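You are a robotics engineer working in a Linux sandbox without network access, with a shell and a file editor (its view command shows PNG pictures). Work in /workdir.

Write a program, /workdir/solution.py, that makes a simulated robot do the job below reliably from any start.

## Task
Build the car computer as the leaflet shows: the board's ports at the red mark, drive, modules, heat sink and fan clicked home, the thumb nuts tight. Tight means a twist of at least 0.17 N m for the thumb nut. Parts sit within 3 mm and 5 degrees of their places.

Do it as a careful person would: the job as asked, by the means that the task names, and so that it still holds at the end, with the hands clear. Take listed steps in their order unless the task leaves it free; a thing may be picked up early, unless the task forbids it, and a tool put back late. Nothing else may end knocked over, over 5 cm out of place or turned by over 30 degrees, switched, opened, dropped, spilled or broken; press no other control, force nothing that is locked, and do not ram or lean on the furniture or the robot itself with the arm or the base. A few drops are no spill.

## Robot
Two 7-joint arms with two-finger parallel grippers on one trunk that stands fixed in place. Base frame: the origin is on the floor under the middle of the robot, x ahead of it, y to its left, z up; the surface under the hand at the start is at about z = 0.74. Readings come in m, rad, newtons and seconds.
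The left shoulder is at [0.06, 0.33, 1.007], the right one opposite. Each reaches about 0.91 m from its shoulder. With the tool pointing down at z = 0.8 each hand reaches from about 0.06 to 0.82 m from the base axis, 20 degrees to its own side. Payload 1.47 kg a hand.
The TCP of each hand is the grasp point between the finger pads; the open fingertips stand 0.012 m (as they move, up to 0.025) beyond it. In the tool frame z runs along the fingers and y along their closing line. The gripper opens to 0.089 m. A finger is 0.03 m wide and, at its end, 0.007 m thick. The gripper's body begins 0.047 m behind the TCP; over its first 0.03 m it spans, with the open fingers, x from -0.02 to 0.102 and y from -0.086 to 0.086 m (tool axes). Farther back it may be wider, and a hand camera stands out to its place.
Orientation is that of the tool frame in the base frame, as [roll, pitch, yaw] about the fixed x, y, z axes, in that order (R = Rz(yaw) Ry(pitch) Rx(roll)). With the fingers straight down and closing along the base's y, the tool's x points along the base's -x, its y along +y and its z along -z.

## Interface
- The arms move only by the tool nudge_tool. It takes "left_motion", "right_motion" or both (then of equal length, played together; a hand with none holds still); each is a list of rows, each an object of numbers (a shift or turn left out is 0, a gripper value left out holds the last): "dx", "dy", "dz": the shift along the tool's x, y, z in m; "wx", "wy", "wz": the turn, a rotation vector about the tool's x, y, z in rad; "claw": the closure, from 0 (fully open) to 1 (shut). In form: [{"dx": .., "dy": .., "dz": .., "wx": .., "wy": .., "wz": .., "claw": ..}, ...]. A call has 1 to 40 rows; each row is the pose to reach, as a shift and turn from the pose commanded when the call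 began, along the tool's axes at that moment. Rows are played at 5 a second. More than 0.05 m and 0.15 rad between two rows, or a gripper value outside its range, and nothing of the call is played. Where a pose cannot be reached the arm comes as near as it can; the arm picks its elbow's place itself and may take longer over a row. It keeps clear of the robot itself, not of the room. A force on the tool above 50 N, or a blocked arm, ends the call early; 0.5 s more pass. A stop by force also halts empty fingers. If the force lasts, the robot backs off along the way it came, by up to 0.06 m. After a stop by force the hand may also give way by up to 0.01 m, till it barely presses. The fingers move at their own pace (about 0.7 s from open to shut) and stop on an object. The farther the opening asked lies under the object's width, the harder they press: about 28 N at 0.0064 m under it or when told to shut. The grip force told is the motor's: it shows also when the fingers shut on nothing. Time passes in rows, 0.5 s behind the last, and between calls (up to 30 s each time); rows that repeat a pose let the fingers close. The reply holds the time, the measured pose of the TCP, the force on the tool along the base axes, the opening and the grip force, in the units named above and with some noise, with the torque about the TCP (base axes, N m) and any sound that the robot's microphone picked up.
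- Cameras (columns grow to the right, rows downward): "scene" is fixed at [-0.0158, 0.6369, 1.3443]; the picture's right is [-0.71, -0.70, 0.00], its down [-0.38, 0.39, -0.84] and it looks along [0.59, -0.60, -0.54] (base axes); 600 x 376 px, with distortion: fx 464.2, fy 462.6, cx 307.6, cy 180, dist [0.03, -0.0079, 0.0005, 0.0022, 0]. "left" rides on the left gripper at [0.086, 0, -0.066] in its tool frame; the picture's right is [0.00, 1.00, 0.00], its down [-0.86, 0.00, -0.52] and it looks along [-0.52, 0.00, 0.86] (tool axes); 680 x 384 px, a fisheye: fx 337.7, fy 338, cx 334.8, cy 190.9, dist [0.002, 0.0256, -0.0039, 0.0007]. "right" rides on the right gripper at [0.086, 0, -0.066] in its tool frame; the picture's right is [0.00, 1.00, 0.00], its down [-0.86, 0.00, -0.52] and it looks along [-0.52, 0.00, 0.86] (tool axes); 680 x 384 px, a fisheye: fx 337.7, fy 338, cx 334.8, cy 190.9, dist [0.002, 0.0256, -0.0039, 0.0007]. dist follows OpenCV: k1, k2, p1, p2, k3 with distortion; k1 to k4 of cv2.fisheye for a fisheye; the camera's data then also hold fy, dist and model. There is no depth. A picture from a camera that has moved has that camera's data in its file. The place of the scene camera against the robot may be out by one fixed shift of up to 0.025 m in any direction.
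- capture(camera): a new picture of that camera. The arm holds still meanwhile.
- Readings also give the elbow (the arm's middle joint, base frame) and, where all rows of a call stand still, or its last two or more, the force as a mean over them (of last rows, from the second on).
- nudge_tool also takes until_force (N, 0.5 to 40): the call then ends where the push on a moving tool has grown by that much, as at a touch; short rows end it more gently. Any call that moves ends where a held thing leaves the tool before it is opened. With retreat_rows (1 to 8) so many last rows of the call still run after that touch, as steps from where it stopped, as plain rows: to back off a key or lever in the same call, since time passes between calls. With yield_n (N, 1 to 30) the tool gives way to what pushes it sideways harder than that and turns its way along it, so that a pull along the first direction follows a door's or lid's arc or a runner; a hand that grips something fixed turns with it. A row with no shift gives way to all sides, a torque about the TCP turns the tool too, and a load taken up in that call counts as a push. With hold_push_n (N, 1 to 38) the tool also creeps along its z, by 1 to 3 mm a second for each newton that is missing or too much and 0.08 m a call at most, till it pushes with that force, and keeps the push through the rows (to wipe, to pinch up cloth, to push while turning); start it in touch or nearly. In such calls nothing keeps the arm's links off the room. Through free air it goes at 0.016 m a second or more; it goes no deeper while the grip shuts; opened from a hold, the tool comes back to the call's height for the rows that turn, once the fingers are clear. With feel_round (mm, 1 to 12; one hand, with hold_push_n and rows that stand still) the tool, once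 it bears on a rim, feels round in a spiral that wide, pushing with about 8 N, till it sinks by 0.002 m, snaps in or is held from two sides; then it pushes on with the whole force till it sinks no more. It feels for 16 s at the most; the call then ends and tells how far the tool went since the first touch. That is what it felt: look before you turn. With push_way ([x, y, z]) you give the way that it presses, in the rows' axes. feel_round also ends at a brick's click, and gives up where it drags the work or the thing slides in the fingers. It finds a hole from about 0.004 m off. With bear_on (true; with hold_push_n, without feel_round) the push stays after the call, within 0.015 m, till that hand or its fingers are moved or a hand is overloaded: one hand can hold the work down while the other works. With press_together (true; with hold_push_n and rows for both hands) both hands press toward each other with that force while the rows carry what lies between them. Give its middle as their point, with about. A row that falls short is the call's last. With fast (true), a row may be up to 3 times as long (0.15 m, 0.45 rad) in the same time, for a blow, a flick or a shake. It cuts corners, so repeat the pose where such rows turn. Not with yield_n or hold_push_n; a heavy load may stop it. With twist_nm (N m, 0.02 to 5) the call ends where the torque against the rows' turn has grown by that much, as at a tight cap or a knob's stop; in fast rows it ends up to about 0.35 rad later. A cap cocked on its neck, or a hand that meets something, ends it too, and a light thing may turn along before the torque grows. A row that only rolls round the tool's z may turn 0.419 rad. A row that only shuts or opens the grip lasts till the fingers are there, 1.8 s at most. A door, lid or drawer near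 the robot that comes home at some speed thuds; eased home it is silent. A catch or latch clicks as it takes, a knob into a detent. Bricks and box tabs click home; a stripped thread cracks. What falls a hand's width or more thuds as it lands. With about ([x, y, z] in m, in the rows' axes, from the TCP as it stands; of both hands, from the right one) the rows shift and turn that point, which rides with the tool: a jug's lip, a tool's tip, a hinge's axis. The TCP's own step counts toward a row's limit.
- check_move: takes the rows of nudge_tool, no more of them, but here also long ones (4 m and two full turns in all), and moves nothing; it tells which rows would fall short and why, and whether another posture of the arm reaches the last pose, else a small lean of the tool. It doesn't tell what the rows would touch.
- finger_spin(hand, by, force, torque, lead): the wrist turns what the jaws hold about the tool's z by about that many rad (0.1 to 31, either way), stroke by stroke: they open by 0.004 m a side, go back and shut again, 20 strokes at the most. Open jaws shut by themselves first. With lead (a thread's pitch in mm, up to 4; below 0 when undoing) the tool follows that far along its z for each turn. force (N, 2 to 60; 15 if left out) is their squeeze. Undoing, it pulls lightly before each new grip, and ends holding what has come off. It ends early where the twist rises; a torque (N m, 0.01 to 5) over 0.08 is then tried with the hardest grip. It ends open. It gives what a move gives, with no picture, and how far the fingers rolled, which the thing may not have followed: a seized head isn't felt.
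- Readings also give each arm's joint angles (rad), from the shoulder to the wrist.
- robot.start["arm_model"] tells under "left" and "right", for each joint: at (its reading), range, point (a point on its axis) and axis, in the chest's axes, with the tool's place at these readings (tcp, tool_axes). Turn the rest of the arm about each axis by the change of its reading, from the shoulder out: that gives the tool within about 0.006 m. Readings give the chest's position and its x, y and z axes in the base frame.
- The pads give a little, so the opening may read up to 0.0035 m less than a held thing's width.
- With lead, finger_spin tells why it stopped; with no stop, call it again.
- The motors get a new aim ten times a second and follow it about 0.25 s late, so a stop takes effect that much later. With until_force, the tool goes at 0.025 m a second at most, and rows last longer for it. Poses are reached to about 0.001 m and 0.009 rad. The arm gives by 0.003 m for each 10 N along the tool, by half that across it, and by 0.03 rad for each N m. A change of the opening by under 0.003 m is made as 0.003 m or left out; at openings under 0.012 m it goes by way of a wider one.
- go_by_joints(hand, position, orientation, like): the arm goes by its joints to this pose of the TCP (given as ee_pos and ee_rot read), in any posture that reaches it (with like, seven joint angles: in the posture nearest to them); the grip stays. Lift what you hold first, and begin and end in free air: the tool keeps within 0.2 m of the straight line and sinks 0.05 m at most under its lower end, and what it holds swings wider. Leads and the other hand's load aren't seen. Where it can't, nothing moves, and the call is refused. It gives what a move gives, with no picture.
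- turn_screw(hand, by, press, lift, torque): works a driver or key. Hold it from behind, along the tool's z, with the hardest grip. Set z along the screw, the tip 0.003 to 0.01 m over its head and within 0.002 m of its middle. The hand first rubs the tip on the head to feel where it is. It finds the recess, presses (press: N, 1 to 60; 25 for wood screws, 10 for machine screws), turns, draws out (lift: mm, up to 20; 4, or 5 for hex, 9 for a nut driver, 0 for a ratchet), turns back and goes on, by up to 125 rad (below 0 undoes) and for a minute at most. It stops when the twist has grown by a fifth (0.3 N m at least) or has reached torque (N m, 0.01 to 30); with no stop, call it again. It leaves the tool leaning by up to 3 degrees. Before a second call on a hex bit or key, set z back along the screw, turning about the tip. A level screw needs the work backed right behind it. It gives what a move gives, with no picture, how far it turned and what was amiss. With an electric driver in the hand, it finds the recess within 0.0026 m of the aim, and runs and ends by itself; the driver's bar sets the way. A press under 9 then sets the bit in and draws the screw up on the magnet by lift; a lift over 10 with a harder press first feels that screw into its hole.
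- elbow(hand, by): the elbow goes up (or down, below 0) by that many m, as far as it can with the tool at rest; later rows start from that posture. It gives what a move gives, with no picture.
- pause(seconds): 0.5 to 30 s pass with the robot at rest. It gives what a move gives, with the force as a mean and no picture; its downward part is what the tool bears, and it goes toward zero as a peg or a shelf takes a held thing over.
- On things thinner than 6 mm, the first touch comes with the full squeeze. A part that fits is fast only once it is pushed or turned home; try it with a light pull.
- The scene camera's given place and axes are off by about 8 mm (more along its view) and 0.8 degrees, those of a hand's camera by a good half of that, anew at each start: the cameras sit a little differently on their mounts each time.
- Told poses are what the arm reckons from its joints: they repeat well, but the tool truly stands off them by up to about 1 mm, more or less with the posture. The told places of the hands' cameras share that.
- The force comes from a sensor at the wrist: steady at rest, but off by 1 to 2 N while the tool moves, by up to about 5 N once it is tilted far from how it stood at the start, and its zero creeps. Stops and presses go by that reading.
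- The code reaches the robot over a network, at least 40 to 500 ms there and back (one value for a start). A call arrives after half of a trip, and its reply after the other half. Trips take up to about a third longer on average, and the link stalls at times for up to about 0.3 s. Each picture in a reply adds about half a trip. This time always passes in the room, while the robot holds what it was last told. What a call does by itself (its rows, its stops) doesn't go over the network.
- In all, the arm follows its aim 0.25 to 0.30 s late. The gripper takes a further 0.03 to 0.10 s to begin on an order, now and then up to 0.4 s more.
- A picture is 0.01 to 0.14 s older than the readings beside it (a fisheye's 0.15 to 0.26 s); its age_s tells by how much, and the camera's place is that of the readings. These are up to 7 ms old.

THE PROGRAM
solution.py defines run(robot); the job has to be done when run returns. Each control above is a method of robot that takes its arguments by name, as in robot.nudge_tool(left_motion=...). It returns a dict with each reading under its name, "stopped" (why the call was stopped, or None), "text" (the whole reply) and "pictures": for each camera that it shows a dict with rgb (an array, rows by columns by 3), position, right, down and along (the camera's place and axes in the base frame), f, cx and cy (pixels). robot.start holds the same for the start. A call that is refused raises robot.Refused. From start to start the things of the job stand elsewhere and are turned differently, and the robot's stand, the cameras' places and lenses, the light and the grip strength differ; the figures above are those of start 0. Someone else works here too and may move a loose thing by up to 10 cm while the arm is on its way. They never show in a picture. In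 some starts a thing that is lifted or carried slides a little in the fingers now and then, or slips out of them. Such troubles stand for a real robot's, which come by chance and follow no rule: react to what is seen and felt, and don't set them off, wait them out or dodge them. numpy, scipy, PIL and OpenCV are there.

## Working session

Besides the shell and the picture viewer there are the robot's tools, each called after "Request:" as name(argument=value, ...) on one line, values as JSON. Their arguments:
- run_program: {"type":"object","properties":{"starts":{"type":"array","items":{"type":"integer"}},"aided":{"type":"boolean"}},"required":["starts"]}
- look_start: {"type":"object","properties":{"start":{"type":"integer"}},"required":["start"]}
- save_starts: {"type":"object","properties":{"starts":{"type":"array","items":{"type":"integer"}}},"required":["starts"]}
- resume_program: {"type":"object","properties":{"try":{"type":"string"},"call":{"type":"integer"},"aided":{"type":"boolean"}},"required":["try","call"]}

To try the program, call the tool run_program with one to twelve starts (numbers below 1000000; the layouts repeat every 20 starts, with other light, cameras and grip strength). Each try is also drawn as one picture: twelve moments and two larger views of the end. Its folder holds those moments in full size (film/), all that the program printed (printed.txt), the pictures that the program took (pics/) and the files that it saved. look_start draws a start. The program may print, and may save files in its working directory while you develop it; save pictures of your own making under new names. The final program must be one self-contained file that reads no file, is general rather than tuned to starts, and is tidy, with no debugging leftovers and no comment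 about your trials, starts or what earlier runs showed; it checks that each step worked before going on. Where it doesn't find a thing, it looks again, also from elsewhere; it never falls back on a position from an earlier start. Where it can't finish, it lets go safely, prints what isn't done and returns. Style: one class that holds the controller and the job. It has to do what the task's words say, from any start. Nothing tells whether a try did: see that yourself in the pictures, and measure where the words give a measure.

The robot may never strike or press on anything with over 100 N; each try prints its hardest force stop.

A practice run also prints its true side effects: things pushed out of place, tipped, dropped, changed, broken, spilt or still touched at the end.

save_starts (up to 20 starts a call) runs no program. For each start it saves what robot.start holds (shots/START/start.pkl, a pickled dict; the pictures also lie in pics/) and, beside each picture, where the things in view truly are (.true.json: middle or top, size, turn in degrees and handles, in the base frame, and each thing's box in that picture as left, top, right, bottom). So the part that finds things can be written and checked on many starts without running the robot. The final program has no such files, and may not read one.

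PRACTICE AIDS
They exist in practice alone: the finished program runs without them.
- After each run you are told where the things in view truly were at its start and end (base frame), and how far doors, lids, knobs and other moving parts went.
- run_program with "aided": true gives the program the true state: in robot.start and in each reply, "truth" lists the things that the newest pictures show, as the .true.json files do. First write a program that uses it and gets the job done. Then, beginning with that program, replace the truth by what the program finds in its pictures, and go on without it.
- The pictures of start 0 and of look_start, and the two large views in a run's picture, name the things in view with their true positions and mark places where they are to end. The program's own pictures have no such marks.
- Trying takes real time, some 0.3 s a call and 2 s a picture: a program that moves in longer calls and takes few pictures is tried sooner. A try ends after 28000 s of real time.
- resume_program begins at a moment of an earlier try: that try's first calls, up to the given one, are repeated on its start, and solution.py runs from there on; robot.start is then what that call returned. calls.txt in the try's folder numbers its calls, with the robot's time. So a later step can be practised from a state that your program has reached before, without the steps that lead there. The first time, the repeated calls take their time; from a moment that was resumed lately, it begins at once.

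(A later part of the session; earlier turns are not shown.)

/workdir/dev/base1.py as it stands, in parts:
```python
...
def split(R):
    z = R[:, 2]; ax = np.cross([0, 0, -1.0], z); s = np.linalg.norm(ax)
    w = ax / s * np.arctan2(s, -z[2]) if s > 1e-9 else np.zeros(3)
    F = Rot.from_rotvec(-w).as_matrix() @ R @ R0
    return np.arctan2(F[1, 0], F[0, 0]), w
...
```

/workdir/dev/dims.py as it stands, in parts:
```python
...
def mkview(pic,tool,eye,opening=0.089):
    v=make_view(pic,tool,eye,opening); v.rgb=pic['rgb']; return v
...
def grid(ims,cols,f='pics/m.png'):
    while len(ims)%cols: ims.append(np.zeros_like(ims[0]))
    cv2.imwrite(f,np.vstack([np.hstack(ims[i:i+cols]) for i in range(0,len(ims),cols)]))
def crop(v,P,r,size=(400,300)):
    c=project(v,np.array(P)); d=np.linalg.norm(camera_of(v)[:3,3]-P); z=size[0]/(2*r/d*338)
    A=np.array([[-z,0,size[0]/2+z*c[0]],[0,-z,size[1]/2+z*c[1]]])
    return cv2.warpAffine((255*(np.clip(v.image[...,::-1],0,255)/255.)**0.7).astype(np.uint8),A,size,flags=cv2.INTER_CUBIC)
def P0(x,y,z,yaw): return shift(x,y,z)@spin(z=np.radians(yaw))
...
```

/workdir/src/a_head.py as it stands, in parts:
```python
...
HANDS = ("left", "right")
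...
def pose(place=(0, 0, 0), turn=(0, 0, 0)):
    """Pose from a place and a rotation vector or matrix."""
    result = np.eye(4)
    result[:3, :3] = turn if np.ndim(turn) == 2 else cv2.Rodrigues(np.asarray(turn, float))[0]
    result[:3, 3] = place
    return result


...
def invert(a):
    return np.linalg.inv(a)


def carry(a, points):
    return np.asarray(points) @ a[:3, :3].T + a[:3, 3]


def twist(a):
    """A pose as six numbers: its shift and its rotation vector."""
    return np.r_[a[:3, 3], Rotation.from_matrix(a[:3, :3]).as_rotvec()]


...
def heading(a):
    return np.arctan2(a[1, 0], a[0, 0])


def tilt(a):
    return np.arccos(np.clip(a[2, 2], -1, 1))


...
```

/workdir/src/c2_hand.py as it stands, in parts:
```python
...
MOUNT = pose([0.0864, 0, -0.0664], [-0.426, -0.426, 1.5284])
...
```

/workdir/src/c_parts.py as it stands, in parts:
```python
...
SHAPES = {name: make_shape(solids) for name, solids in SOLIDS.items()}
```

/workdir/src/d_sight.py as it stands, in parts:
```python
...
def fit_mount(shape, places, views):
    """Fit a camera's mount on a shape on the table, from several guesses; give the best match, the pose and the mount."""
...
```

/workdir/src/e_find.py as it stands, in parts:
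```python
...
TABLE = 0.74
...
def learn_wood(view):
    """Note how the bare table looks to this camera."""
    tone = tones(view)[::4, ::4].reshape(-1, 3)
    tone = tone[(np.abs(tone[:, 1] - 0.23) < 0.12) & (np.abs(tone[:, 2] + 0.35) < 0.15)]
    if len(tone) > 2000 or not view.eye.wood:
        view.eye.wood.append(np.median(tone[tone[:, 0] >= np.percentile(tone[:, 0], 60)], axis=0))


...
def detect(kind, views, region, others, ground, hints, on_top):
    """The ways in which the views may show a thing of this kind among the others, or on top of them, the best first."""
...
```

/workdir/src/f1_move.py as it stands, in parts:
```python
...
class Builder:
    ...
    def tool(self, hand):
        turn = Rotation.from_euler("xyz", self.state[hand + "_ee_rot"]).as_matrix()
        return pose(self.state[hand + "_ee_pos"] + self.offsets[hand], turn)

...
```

Request:
run_program(starts=[141,143,144,146,148,150,153,154,155,156,157,159], aided=false)

```text
start 141: the program ran to its end; ended at 1742 s after 765 calls; force stops 0; side effects: none; picture: runs/028_start141/film.png
truly, at the start (base frame, m): computer chassis middle [0.562, 0.027, 0.784], turned 175.0 degrees; main board middle [0.696, 0.349, 0.766], turned 112.0 degrees; clear cover middle [0.635, -0.225, 0.768], turned -90.0 degrees; red spacer middle [0.527, -0.118, 0.769], turned 170.0 degrees; red spacer middle [0.537, -0.207, 0.769], turned 77.0 degrees; red spacer middle [0.53, -0.251, 0.769], turned -90.0 degrees; red spacer middle [0.411, -0.261, 0.746], turned -89.0 degrees; disk drive middle [0.513, 0.398, 0.753], turned -98.0 degrees; heat sink middle [0.515, 0.283, 0.757], turned 57.0 degrees; cooling fan middle [0.49, 0.222, 0.754], turned -98.0 degrees; memory module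 middle [0.641, 0.217, 0.763], turned -98.0 degrees; power module middle [0.564, 0.222, 0.764], turned -98.0 degrees; thumb nut middle [0.452, -0.107, 0.751], turned 133.0 degrees; thumb nut middle [0.483, -0.212, 0.755], turned 88.0 degrees; thumb nut middle [0.393, -0.303, 0.747], turned 156.0 degrees; thumb nut middle [0.531, -0.327, 0.755], turned -3.0 degrees
truly, at the end (base frame, m): computer chassis middle [0.562, 0.026, 0.784], turned 175.0 degrees; main board middle [0.561, 0.027, 0.778], turned 175.0 degrees; clear cover middle [0.562, 0.027, 0.824], turned 175.0 degrees; red spacer middle [0.621, 0.067, 0.792], turned 167.0 degrees; red spacer middle [0.613, -0.024, 0.792], turned 102.0 degrees; red spacer middle [0.51, 0.078, 0.792], turned -117.0 degrees; red spacer middle [0.502, -0.014, 0.792], turned -36.0 degrees; heat sink middle [0.579, 0.023, 0.782], turned -5.0 degrees; cooling fan middle [0.579, 0.023, 0.794], turned -95.0 degrees; memory module middle [0.525, 0.03, 0.786], turned 176.0 degrees; power module middle [0.57, 0.071, 0.787], turned -5.0 degrees; thumb nut middle [0.502, -0.014, 0.824], turned 43.0 degrees; thumb nut middle [0.621, 0.067, 0.824], turned 14.0 degrees; thumb nut middle [0.51, 0.077, 0.824], turned -179.0 degrees; thumb nut middle [0.613, -0.024, 0.824], turned 63.0 degrees; spacer board middle [0.57, -0.225, 0.748], turned -90.0 degrees
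The computer is built.

start 143: the program ran to its end; ended at 1292 s after 616 calls; force stops 0; side effects: none; picture: runs/028_start143/film.png
truly, at the start (base frame, m): computer chassis middle [0.65, 0.045, 0.784], turned 9.0 degrees; main board middle [0.732, 0.381, 0.766], turned -83.0 degrees; clear cover middle [0.709, -0.133, 0.767], turned -3.0 degrees; red spacer middle [0.581, -0.104, 0.769], turned -90.0 degrees; red spacer middle [0.581, -0.156, 0.769], turned -90.0 degrees; red spacer middle [0.57, -0.196, 0.769], turned 146.0 degrees; red spacer middle [0.473, -0.187, 0.761], turned -100.0 degrees; disk drive middle [0.555, 0.457, 0.753], turned 149.0 degrees; heat sink middle [0.555, 0.328, 0.757], turned -84.0 degrees; cooling fan middle [0.563, 0.248, 0.754], turned -84.0 degrees; memory module middle [0.71, 0.278, 0.763], turned -84.0 degrees; power module middle [0.608, 0.31, 0.753], turned -108.0 degrees; thumb nut middle [0.521, -0.09, 0.755], turned 25.0 degrees; thumb nut middle [0.523, -0.156, 0.755], turned -90.0 degrees; thumb nut middle [0.541, -0.26, 0.755], turned -104.0 degrees; thumb nut middle [0.448, -0.298, 0.747], turned 115.0 degrees
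truly, at the end (base frame, m): computer chassis middle [0.613, 0.055, 0.784], turned 9.0 degrees; clear cover middle [0.709, -0.133, 0.767], turned -3.0 degrees; red spacer middle [0.581, -0.104, 0.769], turned -90.0 degrees; red spacer middle [0.581, -0.156, 0.769], turned -90.0 degrees; red spacer middle [0.57, -0.196, 0.769], turned 146.0 degrees; red spacer middle [0.473, -0.187, 0.761], turned -100.0 degrees; heat sink middle [0.555, 0.328, 0.757], turned -84.0 degrees; cooling fan middle [0.563, 0.248, 0.754], turned -84.0 degrees; memory module middle [0.71, 0.278, 0.763], turned -84.0 degrees; power module middle [0.608, 0.31, 0.753], turned -108.0 degrees; thumb nut middle [0.521, -0.09, 0.755], turned 25.0 degrees; thumb nut middle [0.523, -0.156, 0.755], turned -90.0 degrees; thumb nut middle [0.541, -0.26, 0.755], turned -104.0 degrees; thumb nut middle [0.448, -0.298, 0.747], turned 115.0 degrees
Trouble: the power is not where it was
Trouble: no power is to be seen
Trouble: the power is not where it was
Trouble: the power is not where it was
Trouble: no power is to be seen
Trouble: the power is not where it was
Trouble: no power is to be seen
Trouble: no power is to be seen
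Giving up, as a step keeps failing. Not done: power, memory, sink, fan, spacer, spacer, spacer, spacer, cover, nut, nut, nut, nut, putting the chassis back

start 144: the program ran to its end; ended at 1895 s after 780 calls; force stops 0; side effects: none; picture: runs/028_start144/film.png
truly, at the start (base frame, m): computer chassis middle [0.586, 0.026, 0.784], turned -89.0 degrees; main board middle [0.711, 0.373, 0.767], turned -176.0 degrees; clear cover middle [0.724, -0.16, 0.765], turned 91.0 degrees; red spacer middle [0.631, -0.137, 0.769], turned -175.0 degrees; red spacer middle [0.577, -0.093, 0.746], turned -174.0 degrees; red spacer middle [0.579, -0.209, 0.769], turned 105.0 degrees; red spacer middle [0.556, -0.362, 0.761], turned 54.0 degrees; disk drive middle [0.551, 0.399, 0.753], turned -49.0 degrees; heat sink middle [0.572, 0.291, 0.757], turned 5.0 degrees; cooling fan middle [0.545, 0.195, 0.754], turned -90.0 degrees; memory module middle [0.695, 0.21, 0.763], turned -90.0 degrees; power module middle [0.638, 0.215, 0.764], turned -89.0 degrees; thumb nut middle [0.526, -0.128, 0.755], turned 138.0 degrees; thumb nut middle [0.522, -0.199, 0.755], turned -90.0 degrees; thumb nut middle [0.456, -0.27, 0.747], turned 154.0 degrees; thumb nut middle [0.614, -0.349, 0.747], turned -125.0 degrees
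truly, at the end (base frame, m): computer chassis middle [0.586, 0.026, 0.784], turned -89.0 degrees; main board middle [0.585, 0.027, 0.778], turned -89.0 degrees; clear cover middle [0.586, 0.027, 0.824], turned 91.0 degrees; red spacer middle [0.54, 0.082, 0.792], turned -159.0 degrees; red spacer middle [0.633, -0.029, 0.792], turned -147.0 degrees; red spacer middle [0.632, 0.083, 0.792], turned 132.0 degrees; red spacer middle [0.541, -0.03, 0.792], turned 100.0 degrees; heat sink middle [0.588, 0.045, 0.782], turned 91.0 degrees; cooling fan middle [0.588, 0.045, 0.794], turned -89.0 degrees; memory module middle [0.586, -0.009, 0.786], turned -89.0 degrees; power module middle [0.541, 0.031, 0.787], turned -88.0 degrees; thumb nut middle [0.539, 0.081, 0.824], turned 123.0 degrees; thumb nut middle [0.631, 0.083, 0.824], turned -96.0 degrees; thumb nut middle [0.541, -0.031, 0.824], turned 145.0 degrees; thumb nut middle [0.633, -0.029, 0.824], turned -36.0 degrees; spacer board middle [0.62, -0.225, 0.748], turned -90.0 degrees
The computer is built.

start 146: the program ran to its end; ended at 1886 s after 786 calls; force stops 0; side effects: none; picture: runs/028_start146/film.png
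truly, at the start (base frame, m): computer chassis middle [0.697, 0.066, 0.784], turned 112.0 degrees; main board middle [0.738, 0.422, 0.766], turned -72.0 degrees; clear cover middle [0.735, -0.175, 0.768], turned -90.0 degrees; red spacer middle [0.637, -0.168, 0.769], turned -24.0 degrees; red spacer middle [0.672, -0.083, 0.769], turned -62.0 degrees; red spacer middle [0.609, -0.086, 0.769], turned -96.0 degrees; red spacer middle [0.498, -0.19, 0.761], turned -39.0 degrees; disk drive middle [0.614, 0.436, 0.753], turned -83.0 degrees; heat sink middle [0.601, 0.34, 0.757], turned -89.0 degrees; cooling fan middle [0.603, 0.26, 0.754], turned -89.0 degrees; memory module middle [0.752, 0.278, 0.763], turned -89.0 degrees; power module middle [0.675, 0.272, 0.764], turned -89.0 degrees; thumb nut middle [0.556, -0.066, 0.755], turned 92.0 degrees; thumb nut middle [0.556, -0.15, 0.755], turned -107.0 degrees; thumb nut middle [0.497, -0.287, 0.747], turned 174.0 degrees; thumb nut middle [0.573, -0.293, 0.751], turned 12.0 degrees
truly, at the end (base frame, m): computer chassis middle [0.695, 0.066, 0.784], turned 113.0 degrees; main board middle [0.694, 0.066, 0.778], turned 113.0 degrees; clear cover middle [0.694, 0.066, 0.824], turned -67.0 degrees; red spacer middle [0.716, 0.135, 0.792], turned 23.0 degrees; red spacer middle [0.675, -0.004, 0.792], turned -50.0 degrees; red spacer middle [0.76, 0.032, 0.792], turned -104.0 degrees; red spacer middle [0.631, 0.1, 0.792], turned -55.0 degrees; heat sink middle [0.698, 0.048, 0.782], turned -67.0 degrees; cooling fan middle [0.698, 0.048, 0.794], turned -157.0 degrees; memory module middle [0.68, 0.099, 0.786], turned -67.0 degrees; power module middle [0.737, 0.079, 0.787], turned -66.0 degrees; thumb nut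 middle [0.759, 0.032, 0.824], turned 65.0 degrees; thumb nut middle [0.675, -0.004, 0.824], turned 161.0 degrees; thumb nut middle [0.631, 0.099, 0.824], turned -177.0 degrees; thumb nut middle [0.716, 0.135, 0.825], turned -139.0 degrees
The computer is built.

start 148: the program ran to its end; ended at 1688 s after 770 calls; force stops 0; side effects: none; picture: runs/028_start148/film.png
truly, at the start (base frame, m): computer chassis middle [0.642, 0.078, 0.784], turned -96.0 degrees; main board middle [0.643, 0.439, 0.766], turned -179.0 degrees; clear cover middle [0.635, -0.175, 0.768], turned -90.0 degrees; red spacer middle [0.53, -0.097, 0.769], turned -90.0 degrees; red spacer middle [0.571, -0.075, 0.769], turned -85.0 degrees; red spacer middle [0.491, -0.029, 0.761], turned -90.0 degrees; red spacer middle [0.615, -0.308, 0.761], turned 112.0 degrees; disk drive middle [0.486, 0.419, 0.753], turned -87.0 degrees; heat sink middle [0.491, 0.321, 0.757], turned -87.0 degrees; cooling fan middle [0.495, 0.241, 0.754], turned -87.0 degrees; memory module middle [0.644, 0.264, 0.763], turned -87.0 degrees; power module middle [0.567, 0.255, 0.764], turned -87.0 degrees; thumb nut middle [0.48, -0.071, 0.755], turned 127.0 degrees; thumb nut middle [0.477, -0.166, 0.755], turned -104.0 degrees; thumb nut middle [0.418, -0.197, 0.747], turned -82.0 degrees; thumb nut middle [0.384, -0.302, 0.747], turned -126.0 degrees
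truly, at the end (base frame, m): computer chassis middle [0.641, 0.078, 0.784], turned -96.0 degrees; main board middle [0.641, 0.079, 0.778], turned -96.0 degrees; clear cover middle [0.642, 0.079, 0.824], turned -96.0 degrees; red spacer middle [0.59, 0.027, 0.792], turned -101.0 degrees; red spacer middle [0.602, 0.138, 0.792], turned -64.0 degrees; red spacer middle [0.693, 0.129, 0.792], turned -59.0 degrees; red spacer middle [0.682, 0.018, 0.792], turned 109.0 degrees; heat sink middle [0.646, 0.096, 0.782], turned -96.0 degrees; cooling fan middle [0.646, 0.096, 0.794], turned -96.0 degrees; memory module middle [0.637, 0.043, 0.786], turned -96.0 degrees; power module middle [0.597, 0.088, 0.787], turned -96.0 degrees; thumb nut middle [0.601, 0.138, 0.824], turned 143.0 degrees; thumb nut middle [0.693, 0.129, 0.824], turned -80.0 degrees; thumb nut middle [0.59, 0.027, 0.824], turned -83.0 degrees; thumb nut middle [0.681, 0.017, 0.824], turned -121.0 degrees; large parts board middle [0.565, 0.335, 0.748], turned -87.0 degrees
The computer is built.

start 150: the program ran to its end; ended at 3089 s after 1357 calls; force stops 0; side effects: none; picture: runs/028_start150/film.png
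truly, at the start (base frame, m): computer chassis middle [0.482, 0.092, 0.784], turned -169.0 degrees; main board middle [0.622, 0.419, 0.768], turned -114.0 degrees; clear cover middle [0.607, -0.098, 0.764], turned -6.0 degrees; red spacer middle [0.464, -0.042, 0.746], turned 3.0 degrees; red spacer middle [0.479, -0.125, 0.769], turned -42.0 degrees; red spacer middle [0.483, -0.199, 0.769], turned -88.0 degrees; red spacer middle [0.463, -0.277, 0.769], turned 58.0 degrees; disk drive middle [0.475, 0.423, 0.753], turned -40.0 degrees; heat sink middle [0.45, 0.34, 0.757], turned -90.0 degrees; cooling fan middle [0.473, 0.262, 0.754], turned -144.0 degrees; memory module middle [0.6, 0.275, 0.763], turned -90.0 degrees; power module middle [0.523, 0.27, 0.764], turned -90.0 degrees; thumb nut middle [0.38, -0.077, 0.751], turned -115.0 degrees; thumb nut middle [0.423, -0.149, 0.755], turned -88.0 degrees; thumb nut middle [0.385, -0.208, 0.75], turned -14.0 degrees; thumb nut middle [0.345, -0.266, 0.747], turned -97.0 degrees
truly, at the end (base frame, m): computer chassis middle [0.482, 0.092, 0.784], turned -169.0 degrees; main board middle [0.481, 0.092, 0.778], turned -169.0 degrees; clear cover middle [0.482, 0.093, 0.824], turned 11.0 degrees; red spacer middle [0.529, 0.147, 0.792], turned -12.0 degrees; red spacer middle [0.546, 0.058, 0.792], turned -52.0 degrees; red spacer middle [0.419, 0.127, 0.792], turned 55.0 degrees; heat sink middle [0.5, 0.093, 0.782], turned -169.0 degrees; cooling fan middle [0.5, 0.093, 0.794], turned -79.0 degrees; memory module middle [0.446, 0.086, 0.786], turned -170.0 degrees; power module middle [0.478, 0.137, 0.787], turned 11.0 degrees; thumb nut middle [0.216, -0.037, 0.058], turned 2.0 degrees; thumb nut middle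 [0.529, 0.147, 0.824], turned -74.0 degrees; thumb nut middle [0.419, 0.127, 0.824], turned -64.0 degrees; thumb nut middle [0.546, 0.057, 0.824], turned -67.0 degrees; large parts board middle [0.525, 0.35, 0.748], turned -90.0 degrees; spacer board middle [0.522, -0.171, 0.748], turned -88.0 degrees
Trouble: stopped (right hand): the held thing left the tool; the commanded pose is now the measured one
Trouble: no nut is to be seen
Trouble: no nut is to be seen
Trouble: no nut is to be seen
Trouble: no nut is to be seen
Trouble: no nut is to be seen
Trouble: no nut is to be seen
Trouble: no nut is to be seen
Trouble: no nut is to be seen
Giving up, as a step keeps failing. Not done: nut, putting the chassis back

start 153: the program ran to its end; ended at 1774 s after 763 calls; force stops 0; side effects: none; picture: runs/028_start153/film.png
truly, at the start (base frame, m): computer chassis middle [0.505, 0.039, 0.784], turned -168.0 degrees; main board middle [0.592, 0.354, 0.766], turned -35.0 degrees; clear cover middle [0.622, -0.218, 0.768], turned -86.0 degrees; red spacer middle [0.575, -0.121, 0.769], turned 166.0 degrees; red spacer middle [0.526, -0.206, 0.769], turned 77.0 degrees; red spacer middle [0.514, -0.237, 0.769], turned 53.0 degrees; red spacer middle [0.456, -0.28, 0.769], turned -138.0 degrees; disk drive middle [0.443, 0.38, 0.753], turned -91.0 degrees; heat sink middle [0.44, 0.282, 0.757], turned -91.0 degrees; cooling fan middle [0.467, 0.202, 0.754], turned -160.0 degrees; memory module middle [0.589, 0.213, 0.763], turned -91.0 degrees; power module middle [0.512, 0.21, 0.764], turned -91.0 degrees; thumb nut middle [0.401, -0.117, 0.755], turned 38.0 degrees; thumb nut middle [0.376, -0.187, 0.752], turned 90.0 degrees; thumb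 nut middle [0.344, -0.237, 0.747], turned 66.0 degrees; thumb nut middle [0.333, -0.356, 0.747], turned -42.0 degrees
truly, at the end (base frame, m): computer chassis middle [0.505, 0.038, 0.784], turned -168.0 degrees; main board middle [0.504, 0.039, 0.778], turned -168.0 degrees; clear cover middle [0.504, 0.037, 0.824], turned -167.0 degrees; red spacer middle [0.55, 0.096, 0.792], turned -166.0 degrees; red spacer middle [0.57, 0.005, 0.792], turned 64.0 degrees; red spacer middle [0.44, 0.071, 0.792], turned 42.0 degrees; red spacer middle [0.459, -0.019, 0.792], turned -90.0 degrees; heat sink middle [0.522, 0.039, 0.782], turned -168.0 degrees; cooling fan middle [0.522, 0.039, 0.794], turned -168.0 degrees; memory module middle [0.469, 0.031, 0.786], turned -168.0 degrees; power module middle [0.499, 0.083, 0.787], turned 13.0 degrees; thumb nut middle [0.55, 0.095, 0.824], turned 32.0 degrees; thumb nut middle [0.569, 0.005, 0.824], turned -57.0 degrees; thumb nut middle [0.44, 0.071, 0.824], turned -76.0 degrees; thumb nut middle [0.46, -0.019, 0.824], turned -29.0 degrees; spacer board middle [0.52, -0.225, 0.748], turned -90.0 degrees
The computer is built.

start 154: the program ran to its end; ended at 1966 s after 849 calls; force stops 0; side effects: none; picture: runs/028_start154/film.png
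truly, at the start (base frame, m): computer chassis middle [0.652, 0.019, 0.784], turned -95.0 degrees; main board middle [0.718, 0.372, 0.766], turned 144.0 degrees; clear cover middle [0.697, -0.188, 0.768], turned -10.0 degrees; red spacer middle [0.569, -0.088, 0.746], turned -16.0 degrees; red spacer middle [0.58, -0.199, 0.769], turned -90.0 degrees; red spacer middle [0.57, -0.232, 0.769], turned 29.0 degrees; red spacer middle [0.46, -0.314, 0.746], turned -77.0 degrees; disk drive middle [0.545, 0.373, 0.753], turned -90.0 degrees; heat sink middle [0.545, 0.275, 0.757], turned -90.0 degrees; cooling fan middle [0.545, 0.195, 0.754], turned -90.0 degrees; memory module middle [0.695, 0.21, 0.763], turned -90.0 degrees; power module middle [0.625, 0.255, 0.753], turned -18.0 degrees; thumb nut middle [0.481, -0.129, 0.75], turned 161.0 degrees; thumb nut middle [0.522, -0.199, 0.755], turned -90.0 degrees; thumb nut middle [0.546, -0.28, 0.755], turned -178.0 degrees; thumb nut middle [0.446, -0.275, 0.747], turned -97.0 degrees
truly, at the end (base frame, m): computer chassis middle [0.652, 0.019, 0.784], turned -95.0 degrees; main board middle [0.651, 0.019, 0.778], turned -95.0 degrees; clear cover middle [0.651, 0.019, 0.824], turned 85.0 degrees; red spacer middle [0.602, -0.033, 0.792], turned -3.0 degrees; red spacer middle [0.611, 0.079, 0.792], turned -104.0 degrees; red spacer middle [0.702, 0.071, 0.792], turned 54.0 degrees; red spacer middle [0.694, -0.041, 0.792], turned 23.0 degrees; heat sink middle [0.656, 0.037, 0.782], turned -95.0 degrees; cooling fan middle [0.656, 0.037, 0.794], turned -95.0 degrees; memory module middle [0.648, -0.016, 0.786], turned -95.0 degrees; power module middle [0.608, 0.028, 0.787], turned 85.0 degrees; thumb nut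 middle [0.703, 0.071, 0.824], turned 177.0 degrees; thumb nut middle [0.611, 0.078, 0.824], turned -111.0 degrees; thumb nut middle [0.602, -0.033, 0.824], turned 175.0 degrees; thumb nut middle [0.693, -0.041, 0.824], turned -93.0 degrees; spacer board middle [0.62, -0.225, 0.748], turned -90.0 degrees
The computer is built.

start 155: the program ran to its end; ended at 1847 s after 778 calls; force stops 0; side effects: none; picture: runs/028_start155/film.png
truly, at the start (base frame, m): computer chassis middle [0.475, -0.039, 0.784], turned -161.0 degrees; main board middle [0.63, 0.288, 0.764], turned -1.0 degrees; clear cover middle [0.585, -0.275, 0.768], turned -90.0 degrees; red spacer middle [0.48, -0.197, 0.769], turned -90.0 degrees; red spacer middle [0.541, -0.173, 0.769], turned -146.0 degrees; red spacer middle [0.495, -0.252, 0.769], turned 18.0 degrees; red spacer middle [0.573, -0.407, 0.761], turned -39.0 degrees; disk drive middle [0.481, 0.316, 0.753], turned 7.0 degrees; heat sink middle [0.439, 0.232, 0.757], turned -89.0 degrees; cooling fan middle [0.457, 0.155, 0.754], turned 171.0 degrees; memory module middle [0.591, 0.171, 0.763], turned -89.0 degrees; power module middle [0.536, 0.205, 0.753], turned 118.0 degrees; thumb nut middle [0.414, -0.173, 0.755], turned -2.0 degrees; thumb nut middle [0.381, -0.22, 0.749], turned -2.0 degrees; thumb nut middle [0.343, -0.31, 0.747], turned 128.0 degrees; thumb nut middle [0.395, -0.356, 0.755], turned 52.0 degrees
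truly, at the end (base frame, m): computer chassis middle [0.475, -0.039, 0.784], turned -162.0 degrees; main board middle [0.475, -0.038, 0.778], turned -162.0 degrees; clear cover middle [0.475, -0.039, 0.824], turned -162.0 degrees; red spacer middle [0.543, -0.065, 0.792], turned -58.0 degrees; red spacer middle [0.514, 0.022, 0.792], turned -124.0 degrees; red spacer middle [0.437, -0.099, 0.792], turned -2.0 degrees; heat sink middle [0.493, -0.035, 0.782], turned -162.0 degrees; cooling fan middle [0.493, -0.035, 0.794], turned 108.0 degrees; memory module middle [0.44, -0.049, 0.786], turned -163.0 degrees; power module middle [0.466, 0.005, 0.787], turned -161.0 degrees; thumb nut middle [0.514, 0.022, 0.824], turned -3.0 degrees; thumb nut middle [0.543, -0.065, 0.824], turned -73.0 degrees; thumb nut middle [0.437, -0.1, 0.824], turned 27.0 degrees; spacer board middle [0.521, -0.275, 0.748], turned -90.0 degrees; large parts board middle [0.514, 0.244, 0.748], turned -89.0 degrees
Trouble: the drive has slipped out of the fingers
The computer is built.

start 156: the program ran to its end; ended at 2107 s after 965 calls; force stops 0; side effects: none; picture: runs/028_start156/film.png
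truly, at the start (base frame, m): computer chassis middle [0.679, 0.066, 0.784], turned -170.0 degrees; main board middle [0.745, 0.388, 0.766], turned -89.0 degrees; clear cover middle [0.751, -0.184, 0.768], turned -70.0 degrees; red spacer middle [0.696, -0.057, 0.761], turned 28.0 degrees; red spacer middle [0.608, -0.055, 0.761], turned 3.0 degrees; red spacer middle [0.618, -0.163, 0.769], turned -174.0 degrees; red spacer middle [0.503, -0.264, 0.761], turned -51.0 degrees; disk drive middle [0.635, 0.438, 0.753], turned 75.0 degrees; heat sink middle [0.611, 0.326, 0.757], turned -89.0 degrees; cooling fan middle [0.612, 0.246, 0.754], turned -89.0 degrees; memory module middle [0.762, 0.263, 0.763], turned -89.0 degrees; power module middle [0.685, 0.257, 0.764], turned -89.0 degrees; thumb nut middle [0.558, -0.128, 0.755], turned 1.0 degrees; thumb nut middle [0.532, -0.183, 0.749], turned 7.0 degrees; thumb nut middle [0.645, -0.238, 0.755], turned -2.0 degrees; thumb nut middle [0.484, -0.188, 0.747], turned 69.0 degrees
truly, at the end (base frame, m): computer chassis middle [0.66, 0.08, 0.784], turned -170.0 degrees; main board middle [0.659, 0.081, 0.778], turned -170.0 degrees; clear cover middle [0.66, 0.08, 0.824], turned 11.0 degrees; red spacer middle [0.724, 0.045, 0.792], turned 43.0 degrees; red spacer middle [0.707, 0.136, 0.792], turned 28.0 degrees; red spacer middle [0.597, 0.116, 0.792], turned 177.0 degrees; red spacer middle [0.614, 0.025, 0.792], turned -29.0 degrees; heat sink middle [0.678, 0.081, 0.782], turned -170.0 degrees; cooling fan middle [0.678, 0.081, 0.794], turned -79.0 degrees; memory module middle [0.624, 0.074, 0.786], turned -170.0 degrees; power module middle [0.656, 0.125, 0.787], turned 11.0 degrees; thumb nut middle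 [0.707, 0.136, 0.824], turned -8.0 degrees; thumb nut middle [0.724, 0.045, 0.824], turned 0.0 degrees; thumb nut middle [0.597, 0.115, 0.824], turned -41.0 degrees; thumb nut middle [0.613, 0.025, 0.824], turned 161.0 degrees
Trouble: the nut has slipped out of the fingers
Trouble: stopped (right hand): the held thing left the tool; the commanded pose is now the measured one
Trouble: the nut has slipped out of the fingers
The computer is built.

start 157: the program ran to its end; ended at 1682 s after 699 calls; force stops 0; side effects: none; picture: runs/028_start157/film.png
truly, at the start (base frame, m): computer chassis middle [0.589, 0.075, 0.784], turned 177.0 degrees; main board middle [0.749, 0.415, 0.764], turned 156.0 degrees; clear cover middle [0.685, -0.175, 0.768], turned -90.0 degrees; red spacer middle [0.585, -0.07, 0.769], turned 180.0 degrees; red spacer middle [0.646, -0.07, 0.769], turned -112.0 degrees; red spacer middle [0.58, -0.201, 0.769], turned -90.0 degrees; red spacer middle [0.501, -0.235, 0.769], turned 12.0 degrees; disk drive middle [0.604, 0.428, 0.753], turned -83.0 degrees; heat sink middle [0.609, 0.339, 0.757], turned 83.0 degrees; cooling fan middle [0.544, 0.264, 0.754], turned -95.0 degrees; memory module middle [0.695, 0.266, 0.763], turned -95.0 degrees; power module middle [0.618, 0.268, 0.764], turned -95.0 degrees; thumb nut middle [0.522, -0.097, 0.755], turned -90.0 degrees; thumb nut middle [0.498, -0.144, 0.755], turned -89.0 degrees; thumb nut middle [0.522, -0.201, 0.755], turned -90.0 degrees; thumb nut middle [0.44, -0.228, 0.747], turned -111.0 degrees
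truly, at the end (base frame, m): computer chassis middle [0.589, 0.076, 0.784], turned 178.0 degrees; main board middle [0.589, 0.076, 0.778], turned 178.0 degrees; clear cover middle [0.59, 0.075, 0.824], turned 178.0 degrees; red spacer middle [0.647, 0.119, 0.792], turned 170.0 degrees; red spacer middle [0.644, 0.028, 0.792], turned -114.0 degrees; red spacer middle [0.535, 0.124, 0.792], turned -109.0 degrees; red spacer middle [0.532, 0.032, 0.792], turned 39.0 degrees; heat sink middle [0.607, 0.073, 0.782], turned -2.0 degrees; cooling fan middle [0.607, 0.073, 0.794], turned -91.0 degrees; memory module middle [0.553, 0.078, 0.786], turned 177.0 degrees; power module middle [0.595, 0.12, 0.788], turned -2.0 degrees; thumb nut middle [0.647, 0.12, 0.824], turned -116.0 degrees; thumb nut middle [0.644, 0.028, 0.824], turned -118.0 degrees; thumb nut middle [0.535, 0.124, 0.824], turned -77.0 degrees; thumb nut middle [0.532, 0.032, 0.824], turned -128.0 degrees
The computer is built.

start 159: the program ran to its end; ended at 1779 s after 745 calls; force stops 0; side effects: none; picture: runs/028_start159/film.png
truly, at the start (base frame, m): computer chassis middle [0.492, 0.052, 0.784], turned -92.0 degrees; main board middle [0.566, 0.426, 0.766], turned 38.0 degrees; clear cover middle [0.53, -0.183, 0.768], turned -93.0 degrees; red spacer middle [0.454, -0.077, 0.769], turned 13.0 degrees; red spacer middle [0.406, -0.11, 0.769], turned -67.0 degrees; red spacer middle [0.448, -0.146, 0.769], turned 47.0 degrees; red spacer middle [0.287, -0.226, 0.761], turned 130.0 degrees; disk drive middle [0.415, 0.424, 0.753], turned 103.0 degrees; heat sink middle [0.386, 0.308, 0.757], turned 97.0 degrees; cooling fan middle [0.395, 0.245, 0.754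], turned -90.0 degrees; memory module middle [0.545, 0.26, 0.763], turned -90.0 degrees; power module middle [0.468, 0.255, 0.764], turned -90.0 degrees; thumb nut middle [0.371, -0.097, 0.755], turned -93.0 degrees; thumb nut middle [0.368, -0.149, 0.755], turned -93.0 degrees; thumb nut middle [0.384, -0.196, 0.755], turned -93.0 degrees; thumb nut middle [0.347, -0.292, 0.751], turned 170.0 degrees
truly, at the end (base frame, m): computer chassis middle [0.491, 0.051, 0.784], turned -93.0 degrees; main board middle [0.491, 0.052, 0.778], turned -93.0 degrees; clear cover middle [0.492, 0.052, 0.824], turned -93.0 degrees; red spacer middle [0.449, 0.109, 0.792], turned 36.0 degrees; red spacer middle [0.541, 0.105, 0.792], turned -59.0 degrees; red spacer middle [0.443, -0.002, 0.792], turned 46.0 degrees; red spacer middle [0.535, -0.006, 0.792], turned 162.0 degrees; heat sink middle [0.494, 0.07, 0.782], turned 87.0 degrees; cooling fan middle [0.494, 0.07, 0.794], turned -93.0 degrees; memory module middle [0.489, 0.016, 0.786], turned -93.0 degrees; power module middle [0.447, 0.06, 0.787], turned -93.0 degrees; thumb nut middle [0.448, 0.11, 0.824], turned -90.0 degrees; thumb nut middle [0.54, 0.105, 0.824], turned -136.0 degrees; thumb nut middle [0.442, -0.002, 0.824], turned -129.0 degrees; thumb nut middle [0.534, -0.007, 0.824], turned -134.0 degrees; large parts board middle [0.47, 0.335, 0.748], turned -90.0 degrees
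The computer is built.
```

```bash
cd /workdir; ls runs/028_start143 runs/028_start143/pics | head -30; ls runs/028_start143/pics/*.png | wc -l; cat runs/028_start143/pics/$(ls runs/028_start143/pics | grep json | sed -n 10p); grep -n "power" runs/026_start123/dev.txt | cut -c1-200 | head; grep -n "find power" runs/023_start83/dev.txt runs/025_start103/dev.txt runs/014_start43/dev.txt | cut -c1-200
```

```text
runs/028_start143:
calls.txt
film
film.png
pics
printed.txt
solution.py

runs/028_start143/pics:
000_left.json
000_left.png
000_right.json
000_right.png
000_scene.json
000_scene.png
002_left.json
002_left.png
004_right.json
004_right.png
013_right.json
013_right.png
017_right.json
017_right.png
020_right.json
020_right.png
024_right.json
024_right.png
028_right.json
028_right.png
032_right.json
153
{"position": [0.6508, -0.3115, 1.0554], "right": [-0.9999, -0.0147, -0.0017], "down": [-0.0145, 0.9583, 0.2855], "along": [-0.0025, 0.2854, -0.9584], "f": 337.7, "cx": 334.8, "cy": 190.9, "fy": 338.0, "dist": [0.002, 0.0256, -0.0039, 0.0007], "model": "fisheye", "age_s": 0.203}11:[  72]   find power 0.68(0.87)[608 310 754] t90 | rest [0.28, 0.16]
44:[ 268] ===== power try 0 call 167
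45:[ 268] inspect power v 31
46:[ 287]   find power 0.54(0.66)[608 310 754] t90 | rest [0.33, 0.21]
47:[ 287] take power left c6.6 w44 d6 slant 45/45 open 58/58 v33
51:[ 339] inspect power v 35
52:[ 355]   find power 0.38(0.58)[472 205 757] t0 | rest [0.13, 0.12]
53:[ 355] take power left c0.1 w10 d15 slant 0/0 open 24/24 v37
runs/023_start83/dev.txt:11:[  73]   find power 0.74(0.90)[608 311 754]<[0 1 1] y-0 t90/91> | rest [0.33, 0.33]
runs/023_start83/dev.txt:43:[ 270]   find power 0.58(0.71)[608 311 753]<[0 1 0] y-0 t90/91> | rest [0.23, 0.23]
runs/023_start83/dev.txt:49:[ 333]   find power 0.45(0.68)[471 207 757]<[0 1 1] y0 t0/0> | rest [0.15, 0.14]
runs/025_start103/dev.txt:11:[  97]   find power 0.74(0.91)[608 309 754]<[ 0 -1  1] y-1 t90/91> | rest [0.32, 0.22]
runs/025_start103/dev.txt:57:[ 412]   find power 0.59(0.72)[608 310 754]<[0 0 1] y-0 t90/91> | rest [0.22, 0.21]
runs/025_start103/dev.txt:64:[ 476]   find power 0.50(0.71)[609 311 754]<[ 0 -1  1] y-0 t90/91> | rest [0.17, 0.16]
runs/025_start103/dev.txt:69:[ 502]   find power 0.60(0.71)[609 311 754]<[ 0 -1  1] y-0 t90/91> | rest [0.25, 0.24]
runs/025_start103/dev.txt:75:[ 582]   find power 0.46(0.63)[472 202 758]<[ 0 -1  2] y-1 t0/0> | rest [0.17, 0.15]
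runs/014_start43/dev.txt:13:[  79]   find power 0.73(0.89)[608 310 754]<[0 0 1] y-0 t90/91> | rest [0.32, 0.23]
runs/014_start43/dev.txt:45:[ 290]   find power 0.57(0.70)[608 310 754]<[0 0 1] y-0 t90/91> | rest [0.22, 0.21]
runs/014_start43/dev.txt:51:[ 355]   find power 0.54(0.74)[472 254 757]<[ 0 -1  1] y0 t0/0> | rest [0.22, 0.21]
```

View /workdir/runs/028_start150/film.png

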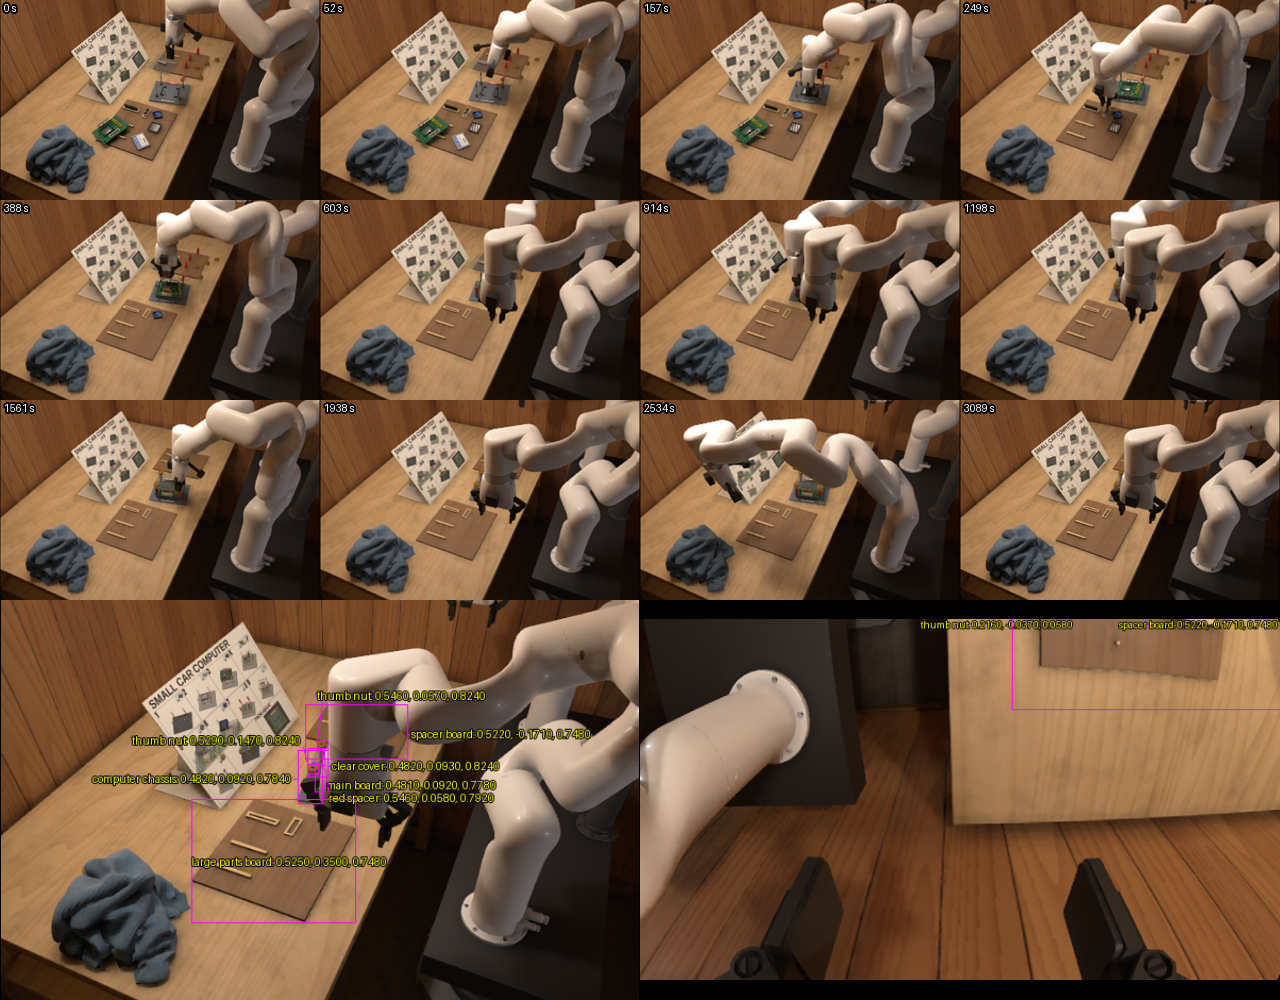

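```bash
cd /workdir && cat > dev/raw.py <<'EOF'
# views of a run of the final build (no log): tool poses from the told camera poses, mounts calibrated anew
exec(open('dev/dims.py').read())
import glob,json
def rawrun(d,chassis):
    F=sorted([f for f in glob.glob(d+'/pics/*.png') if not f.split('/')[-1].startswith('000') and 'scene' not in f],key=lambda f:int(f.split('/')[-1].split('_')[0]))
    eyes={h:SimpleNamespace(mount=MOUNT.copy(),wood=[]) for h in HANDS}; V=[]
    clock={int(l.split()[0]):float(l.split()[1]) for l in open(d+'/calls.txt')}
    for f in F:
        p=json.load(open(f[:-3]+'json')); h='left' if 'left' in f else 'right'; u,_,v=np.linalg.svd(np.c_[p['right'],p['down'],p['along']])
        V.append(SimpleNamespace(f=f,p=p,hand=h,tool=pose(p['position'],u@v)@invert(MOUNT),call=int(f.split('/')[-1].split('_')[0]))); V[-1].clock=clock[V[-1].call]
    def get(i,opening=0.0888):
        w=V[i]; v=mkview(dict(w.p,rgb=cv2.imread(w.f)[...,::-1]),w.tool,eyes[w.hand],opening); v.hand=w.hand; return v
    for i in range(16): learn_wood(get(i))
    for h,idx in (('right',range(2,6)),('left',range(9,13))):
        m,p,mount=fit_mount(SHAPES['chassis'],[chassis],[get(i) for i in idx]); eyes[h].mount=mount; print('calib',h,round(m,2),p[:3,3]*1e3,twist(invert(MOUNT)@mount)*1e3)
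    return V,get,eyes
EOF
cat > dev/p143.py <<'EOF'
exec(open('dev/raw.py').read())
V,get,eyes=rawrun('runs/028_start143',P0(.65,.045,.74,9))
print(np.median(eyes['left'].wood,axis=0))
for i,w in enumerate(V[:70]): print(i,w.call,w.clock,w.hand[0],(w.tool[:3,3]*1e3).round().astype(int),end=' | ' if i%3!=2 else '\n')
EOF
python3 dev/p143.py
```

```text
Traceback (most recent call last):
  File "/workdir/dev/p143.py", line 2, in <module>
    V,get,eyes=rawrun('runs/028_start143',P0(.65,.045,.74,9))
               ~~~~~~^^^^^^^^^^^^^^^^^^^^^^^^^^^^^^^^^^^^^^^^
  File "<string>", line 10, in rawrun
KeyError: 618
```

```bash
cd /workdir && sed -i 's/clock\[V\[-1\].call\]/clock.get(V[-1].call,-1)/' dev/raw.py && python3 dev/p143.py; grep -c capture runs/028_start143/calls.txt; ls runs/028_start143/pics | tail -8
```

```text
calib right 0.86 [649.99  43.53 739.07] [-1.3  -2.68 -0.66  2.35  6.14 -6.85]
calib left 0.88 [649.61  43.7  740.39] [ -0.88   0.56  -7.41 -10.22   4.05  -4.14]
[ 5.11  0.28 -0.4 ]
0 2 0.9 l [ 476  117 1038] | 1 4 1.9 r [ 359 -156 1111] | 2 13 16.1 r [616  62 886]
3 17 19.9 r [651  50 892] | 4 20 23.0 r [640  46 892] | 5 24 33.5 r [650  12 887]
6 28 38.6 r [ 650 -245  969] | 7 32 47.3 r [ 678 -213  969] | 8 35 50.5 r [ 632 -194  970]
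9 43 60.2 l [617  26 887] | 10 46 67.3 l [652  39 893] | 11 50 71.4 l [642  43 893]
12 53 75.6 l [651  77 889] | 13 57 114.2 l [650 332 970] | 14 61 116.9 l [677 300 970]
15 64 119.5 l [632 282 971] | 16 71 130.8 l [621  40 816] | 17 89 162.2 l [592  76 971]
18 93 169.1 l [635  69 970] | 19 96 172.5 l [612  26 971] | 20 102 180.1 l [562 429 854]
21 108 190.3 l [549 480 854] | 22 116 197.1 l [556 456 818] | 23 127 216.1 l [612  54 862]
24 131 227.3 l [612  54 784] | 25 150 250.1 l [701 341 899] | 26 153 252.4 l [741 393 907]
27 160 263.0 l [743 344 833] | 28 175 291.8 l [649  55 872] | 29 178 303.1 l [649  54 864]
30 189 334.5 l [650  45 845] | 31 200 352.1 r [ 518 -120  828] | 32 205 370.7 r [499 -99 829]
33 210 391.0 r [ 512 -124  969] | 34 213 398.9 r [521 -83 969] | 35 216 402.8 r [472 -89 969]
36 224 423.8 l [619 371 970] | 37 227 427.9 l [656 349 970] | 38 231 435.1 l [620 316 970]
39 234 441.8 l [613  63 904] | 40 238 449.1 l [620  54 903] | 41 241 453.0 l [607  49 904]
42 248 471.6 r [ 621 -212  969] | 43 251 475.6 r [ 648 -180  970] | 44 254 479.7 r [ 602 -162  969]
45 261 499.1 l [611 635 970] | 46 264 502.9 l [652 628 971] | 47 267 507.0 l [629 585 970]
48 274 524.5 r [ 734 -309  969] | 49 277 527.1 r [ 742 -267  969] | 50 280 539.5 r [ 642 -251  955]
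51 287 547.8 l [722 506 956] | 52 290 563.3 l [750 437 971] | 53 293 567.0 l [736 315 929]
54 298 585.0 l [735 343 970] | 55 301 589.0 l [764 310 970] | 56 304 593.3 l [682 249 957]
57 309 618.1 l [616 295 844] | 58 315 626.2 l [603 321 844] | 59 319 640.8 l [603 349 971]
60 322 646.9 l [631 317 970] | 61 325 650.9 l [586 299 971] | 62 329 655.1 l [610 365 971]
63 332 666.2 l [652 359 971] | 64 335 669.7 l [629 315 970] | 65 338 673.5 l [616  61 904]
66 341 677.6 l [619  49 904] | 67 345 691.8 l [605  51 904] | 68 351 698.5 r [ 611 -211  970]
69 354 701.6 r [ 648 -190  970] | 150
655_right.json
655_right.png
662_left.json
662_left.png
665_left.json
665_left.png
668_left.json
668_left.png
```

```bash
cd /workdir && paste <(grep capture runs/028_start143/calls.txt | cut -d' ' -f1,2) <(ls runs/028_start143/pics/*.png | grep -v 000_ | sed 's/.*\///') | awk '{d=$3-$1; if(d!=p)print; p=d}' | head -20; cat > dev/p143.py <<'EOF'
exec(open('dev/raw.py').read())
V,get,eyes=rawrun('runs/028_start143',P0(.65,.045,.74,9))
P=np.array([.608,.310,.753])
grid([crop(get(i),P,0.045,(300,240)) for i in (13,14,15,36,37,38,57,58)],4)
ground=[(SHAPES['left_mat'],P0(.6375,.345,.74,6))]
for idx in ((13,14,15),(36,37,38),(57,58)):
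    views=[get(i) for i in idx]; reg=np.array([[*(P[:2]-0.1),TABLE],[*(P[:2]+0.1),TABLE+0.017]])
    others=[(SHAPES['sink'],P0(.555,.328,.748,-84)),(SHAPES['fan'],P0(.563,.248,.748,-84)),(SHAPES['memory'],P0(.71,.278,.748,-84))]
    print(idx)
    for r in detect('power',views,reg,others,ground,[],False)[:5]: print('  %.2f %.2f'%(r.score,r.match),carry(r.pose,SHAPES['power'].middle)*1e3,np.degrees(tilt(r.pose)).round(),np.degrees(heading(r.pose)).round())
EOF
python3 dev/p143.py
```

```text
11 13.2	013_right.png
14 16.2	017_right.png
20 23.0	024_right.png
23 30.6	028_right.png
26 34.4	032_right.png
35 50.5	043_left.png
41 57.3	050_left.png
47 67.4	057_left.png
50 71.4	061_left.png
59 115.1	071_left.png
74 135.0	089_left.png
77 138.6	093_left.png
85 155.2	102_left.png
90 162.3	108_left.png
97 172.6	116_left.png
107 186.1	127_left.png
110 191.2	131_left.png
127 216.1	150_left.png
136 232.3	160_left.png
150 250.1	175_left.png
calib right 0.86 [649.99  43.53 739.07] [-1.3  -2.68 -0.66  2.35  6.14 -6.85]
calib left 0.88 [649.61  43.7  740.39] [ -0.88   0.56  -7.41 -10.22   4.05  -4.14]
(13, 14, 15)
  0.74 0.90 [607.81 308.78 753.7 ] 90.0 71.0
  0.74 0.90 [607.8  308.79 753.7 ] 90.0 71.0
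  0.74 0.90 [607.8  308.79 753.7 ] 90.0 71.0
  0.69 0.90 [607.8  308.78 753.71] 90.0 -109.0
  0.69 0.90 [607.8  308.79 753.7 ] 90.0 -109.0
(36, 37, 38)
  0.61 0.81 [607.93 308.81 753.7 ] 90.0 71.0
  0.61 0.81 [607.93 308.8  753.7 ] 90.0 71.0
  0.61 0.81 [607.93 308.8  753.7 ] 90.0 71.0
  0.61 0.81 [607.93 308.8  753.7 ] 90.0 71.0
  0.61 0.80 [607.93 308.8  753.7 ] 90.0 71.0
(57, 58)
  0.57 0.70 [607.94 308.89 753.67] 90.0 71.0
  0.50 0.68 [607.88 308.95 753.69] 90.0 -108.0
  0.30 0.41 [605.64 301.73 753.52] 90.0 72.0
  0.30 0.40 [605.91 302.57 753.39] 90.0 -108.0
  0.28 0.38 [612.77 300.06 742.9 ] 94.0 73.0
```

View /workdir/pics/m.png

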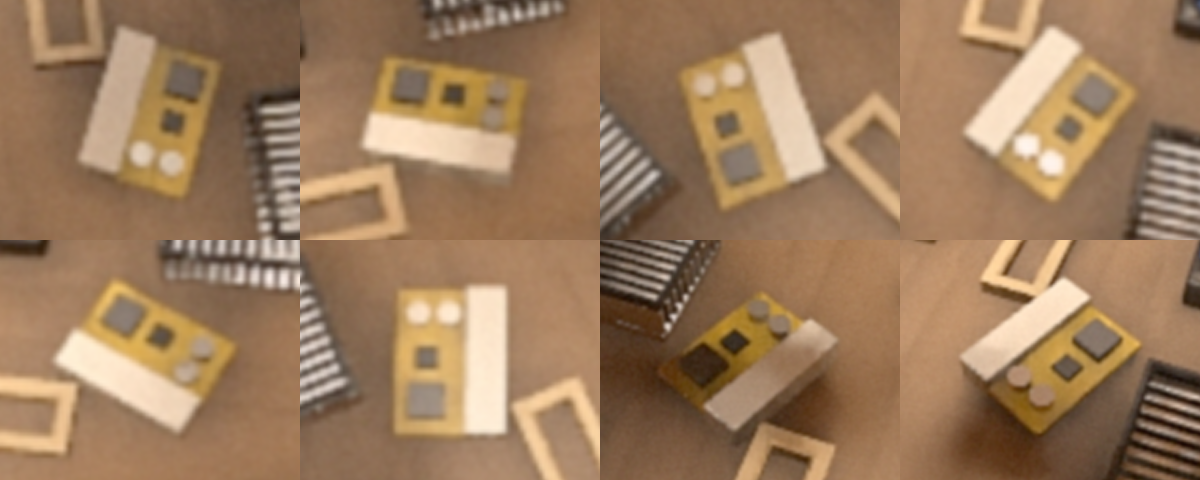

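```bash
cd /workdir && paste <(grep capture runs/026_start123/calls.txt | cut -d' ' -f1,2) <(ls runs/026_start123/pics/*.png | grep -v 000_ | sed 's/.*\///') | head -8;  ls runs/026_start123/pics/*.png | wc -l; grep -c capture runs/026_start123/calls.txt; ls runs/028_start143/pics/*.png | wc -l;  paste <(grep capture runs/028_start143/calls.txt | cut -d' ' -f1,2) <(ls runs/028_start143/pics/*.png | grep -v 000_ | sed 's/.*\///') | head -12; head -16 runs/028_start143/calls.txt | tr '\n' ';'
```

```text
2 0.9	002_left.png
4 1.9	004_right.png
11 12.8	013_right.png
14 15.9	017_right.png
17 19.6	020_right.png
20 22.8	024_right.png
23 28.4	028_right.png
26 32.2	031_right.png
117
114
153
2 0.9	002_left.png
4 1.9	004_right.png
11 13.2	013_right.png
14 16.2	017_right.png
17 19.9	020_right.png
20 23.0	024_right.png
23 30.6	028_right.png
26 34.4	032_right.png
29 38.7	035_right.png
35 50.5	043_left.png
38 53.5	046_left.png
41 57.3	050_left.png
1 0.8 s nudge_tool;2 0.9 s capture;3 1.8 s nudge_tool;4 1.9 s capture;5 4.6 s go_by_joints;6 5.4 s nudge_tool;7 8.0 s go_by_joints;8 10.8 s go_by_joints;9 12.3 s go_by_joints;10 13.1 s nudge_tool;11 13.2 s capture;12 15.3 s go_by_joints;13 16.1 s nudge_tool;14 16.2 s capture;15 19.0 s go_by_joints;16 19.8 s nudge_tool;
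```

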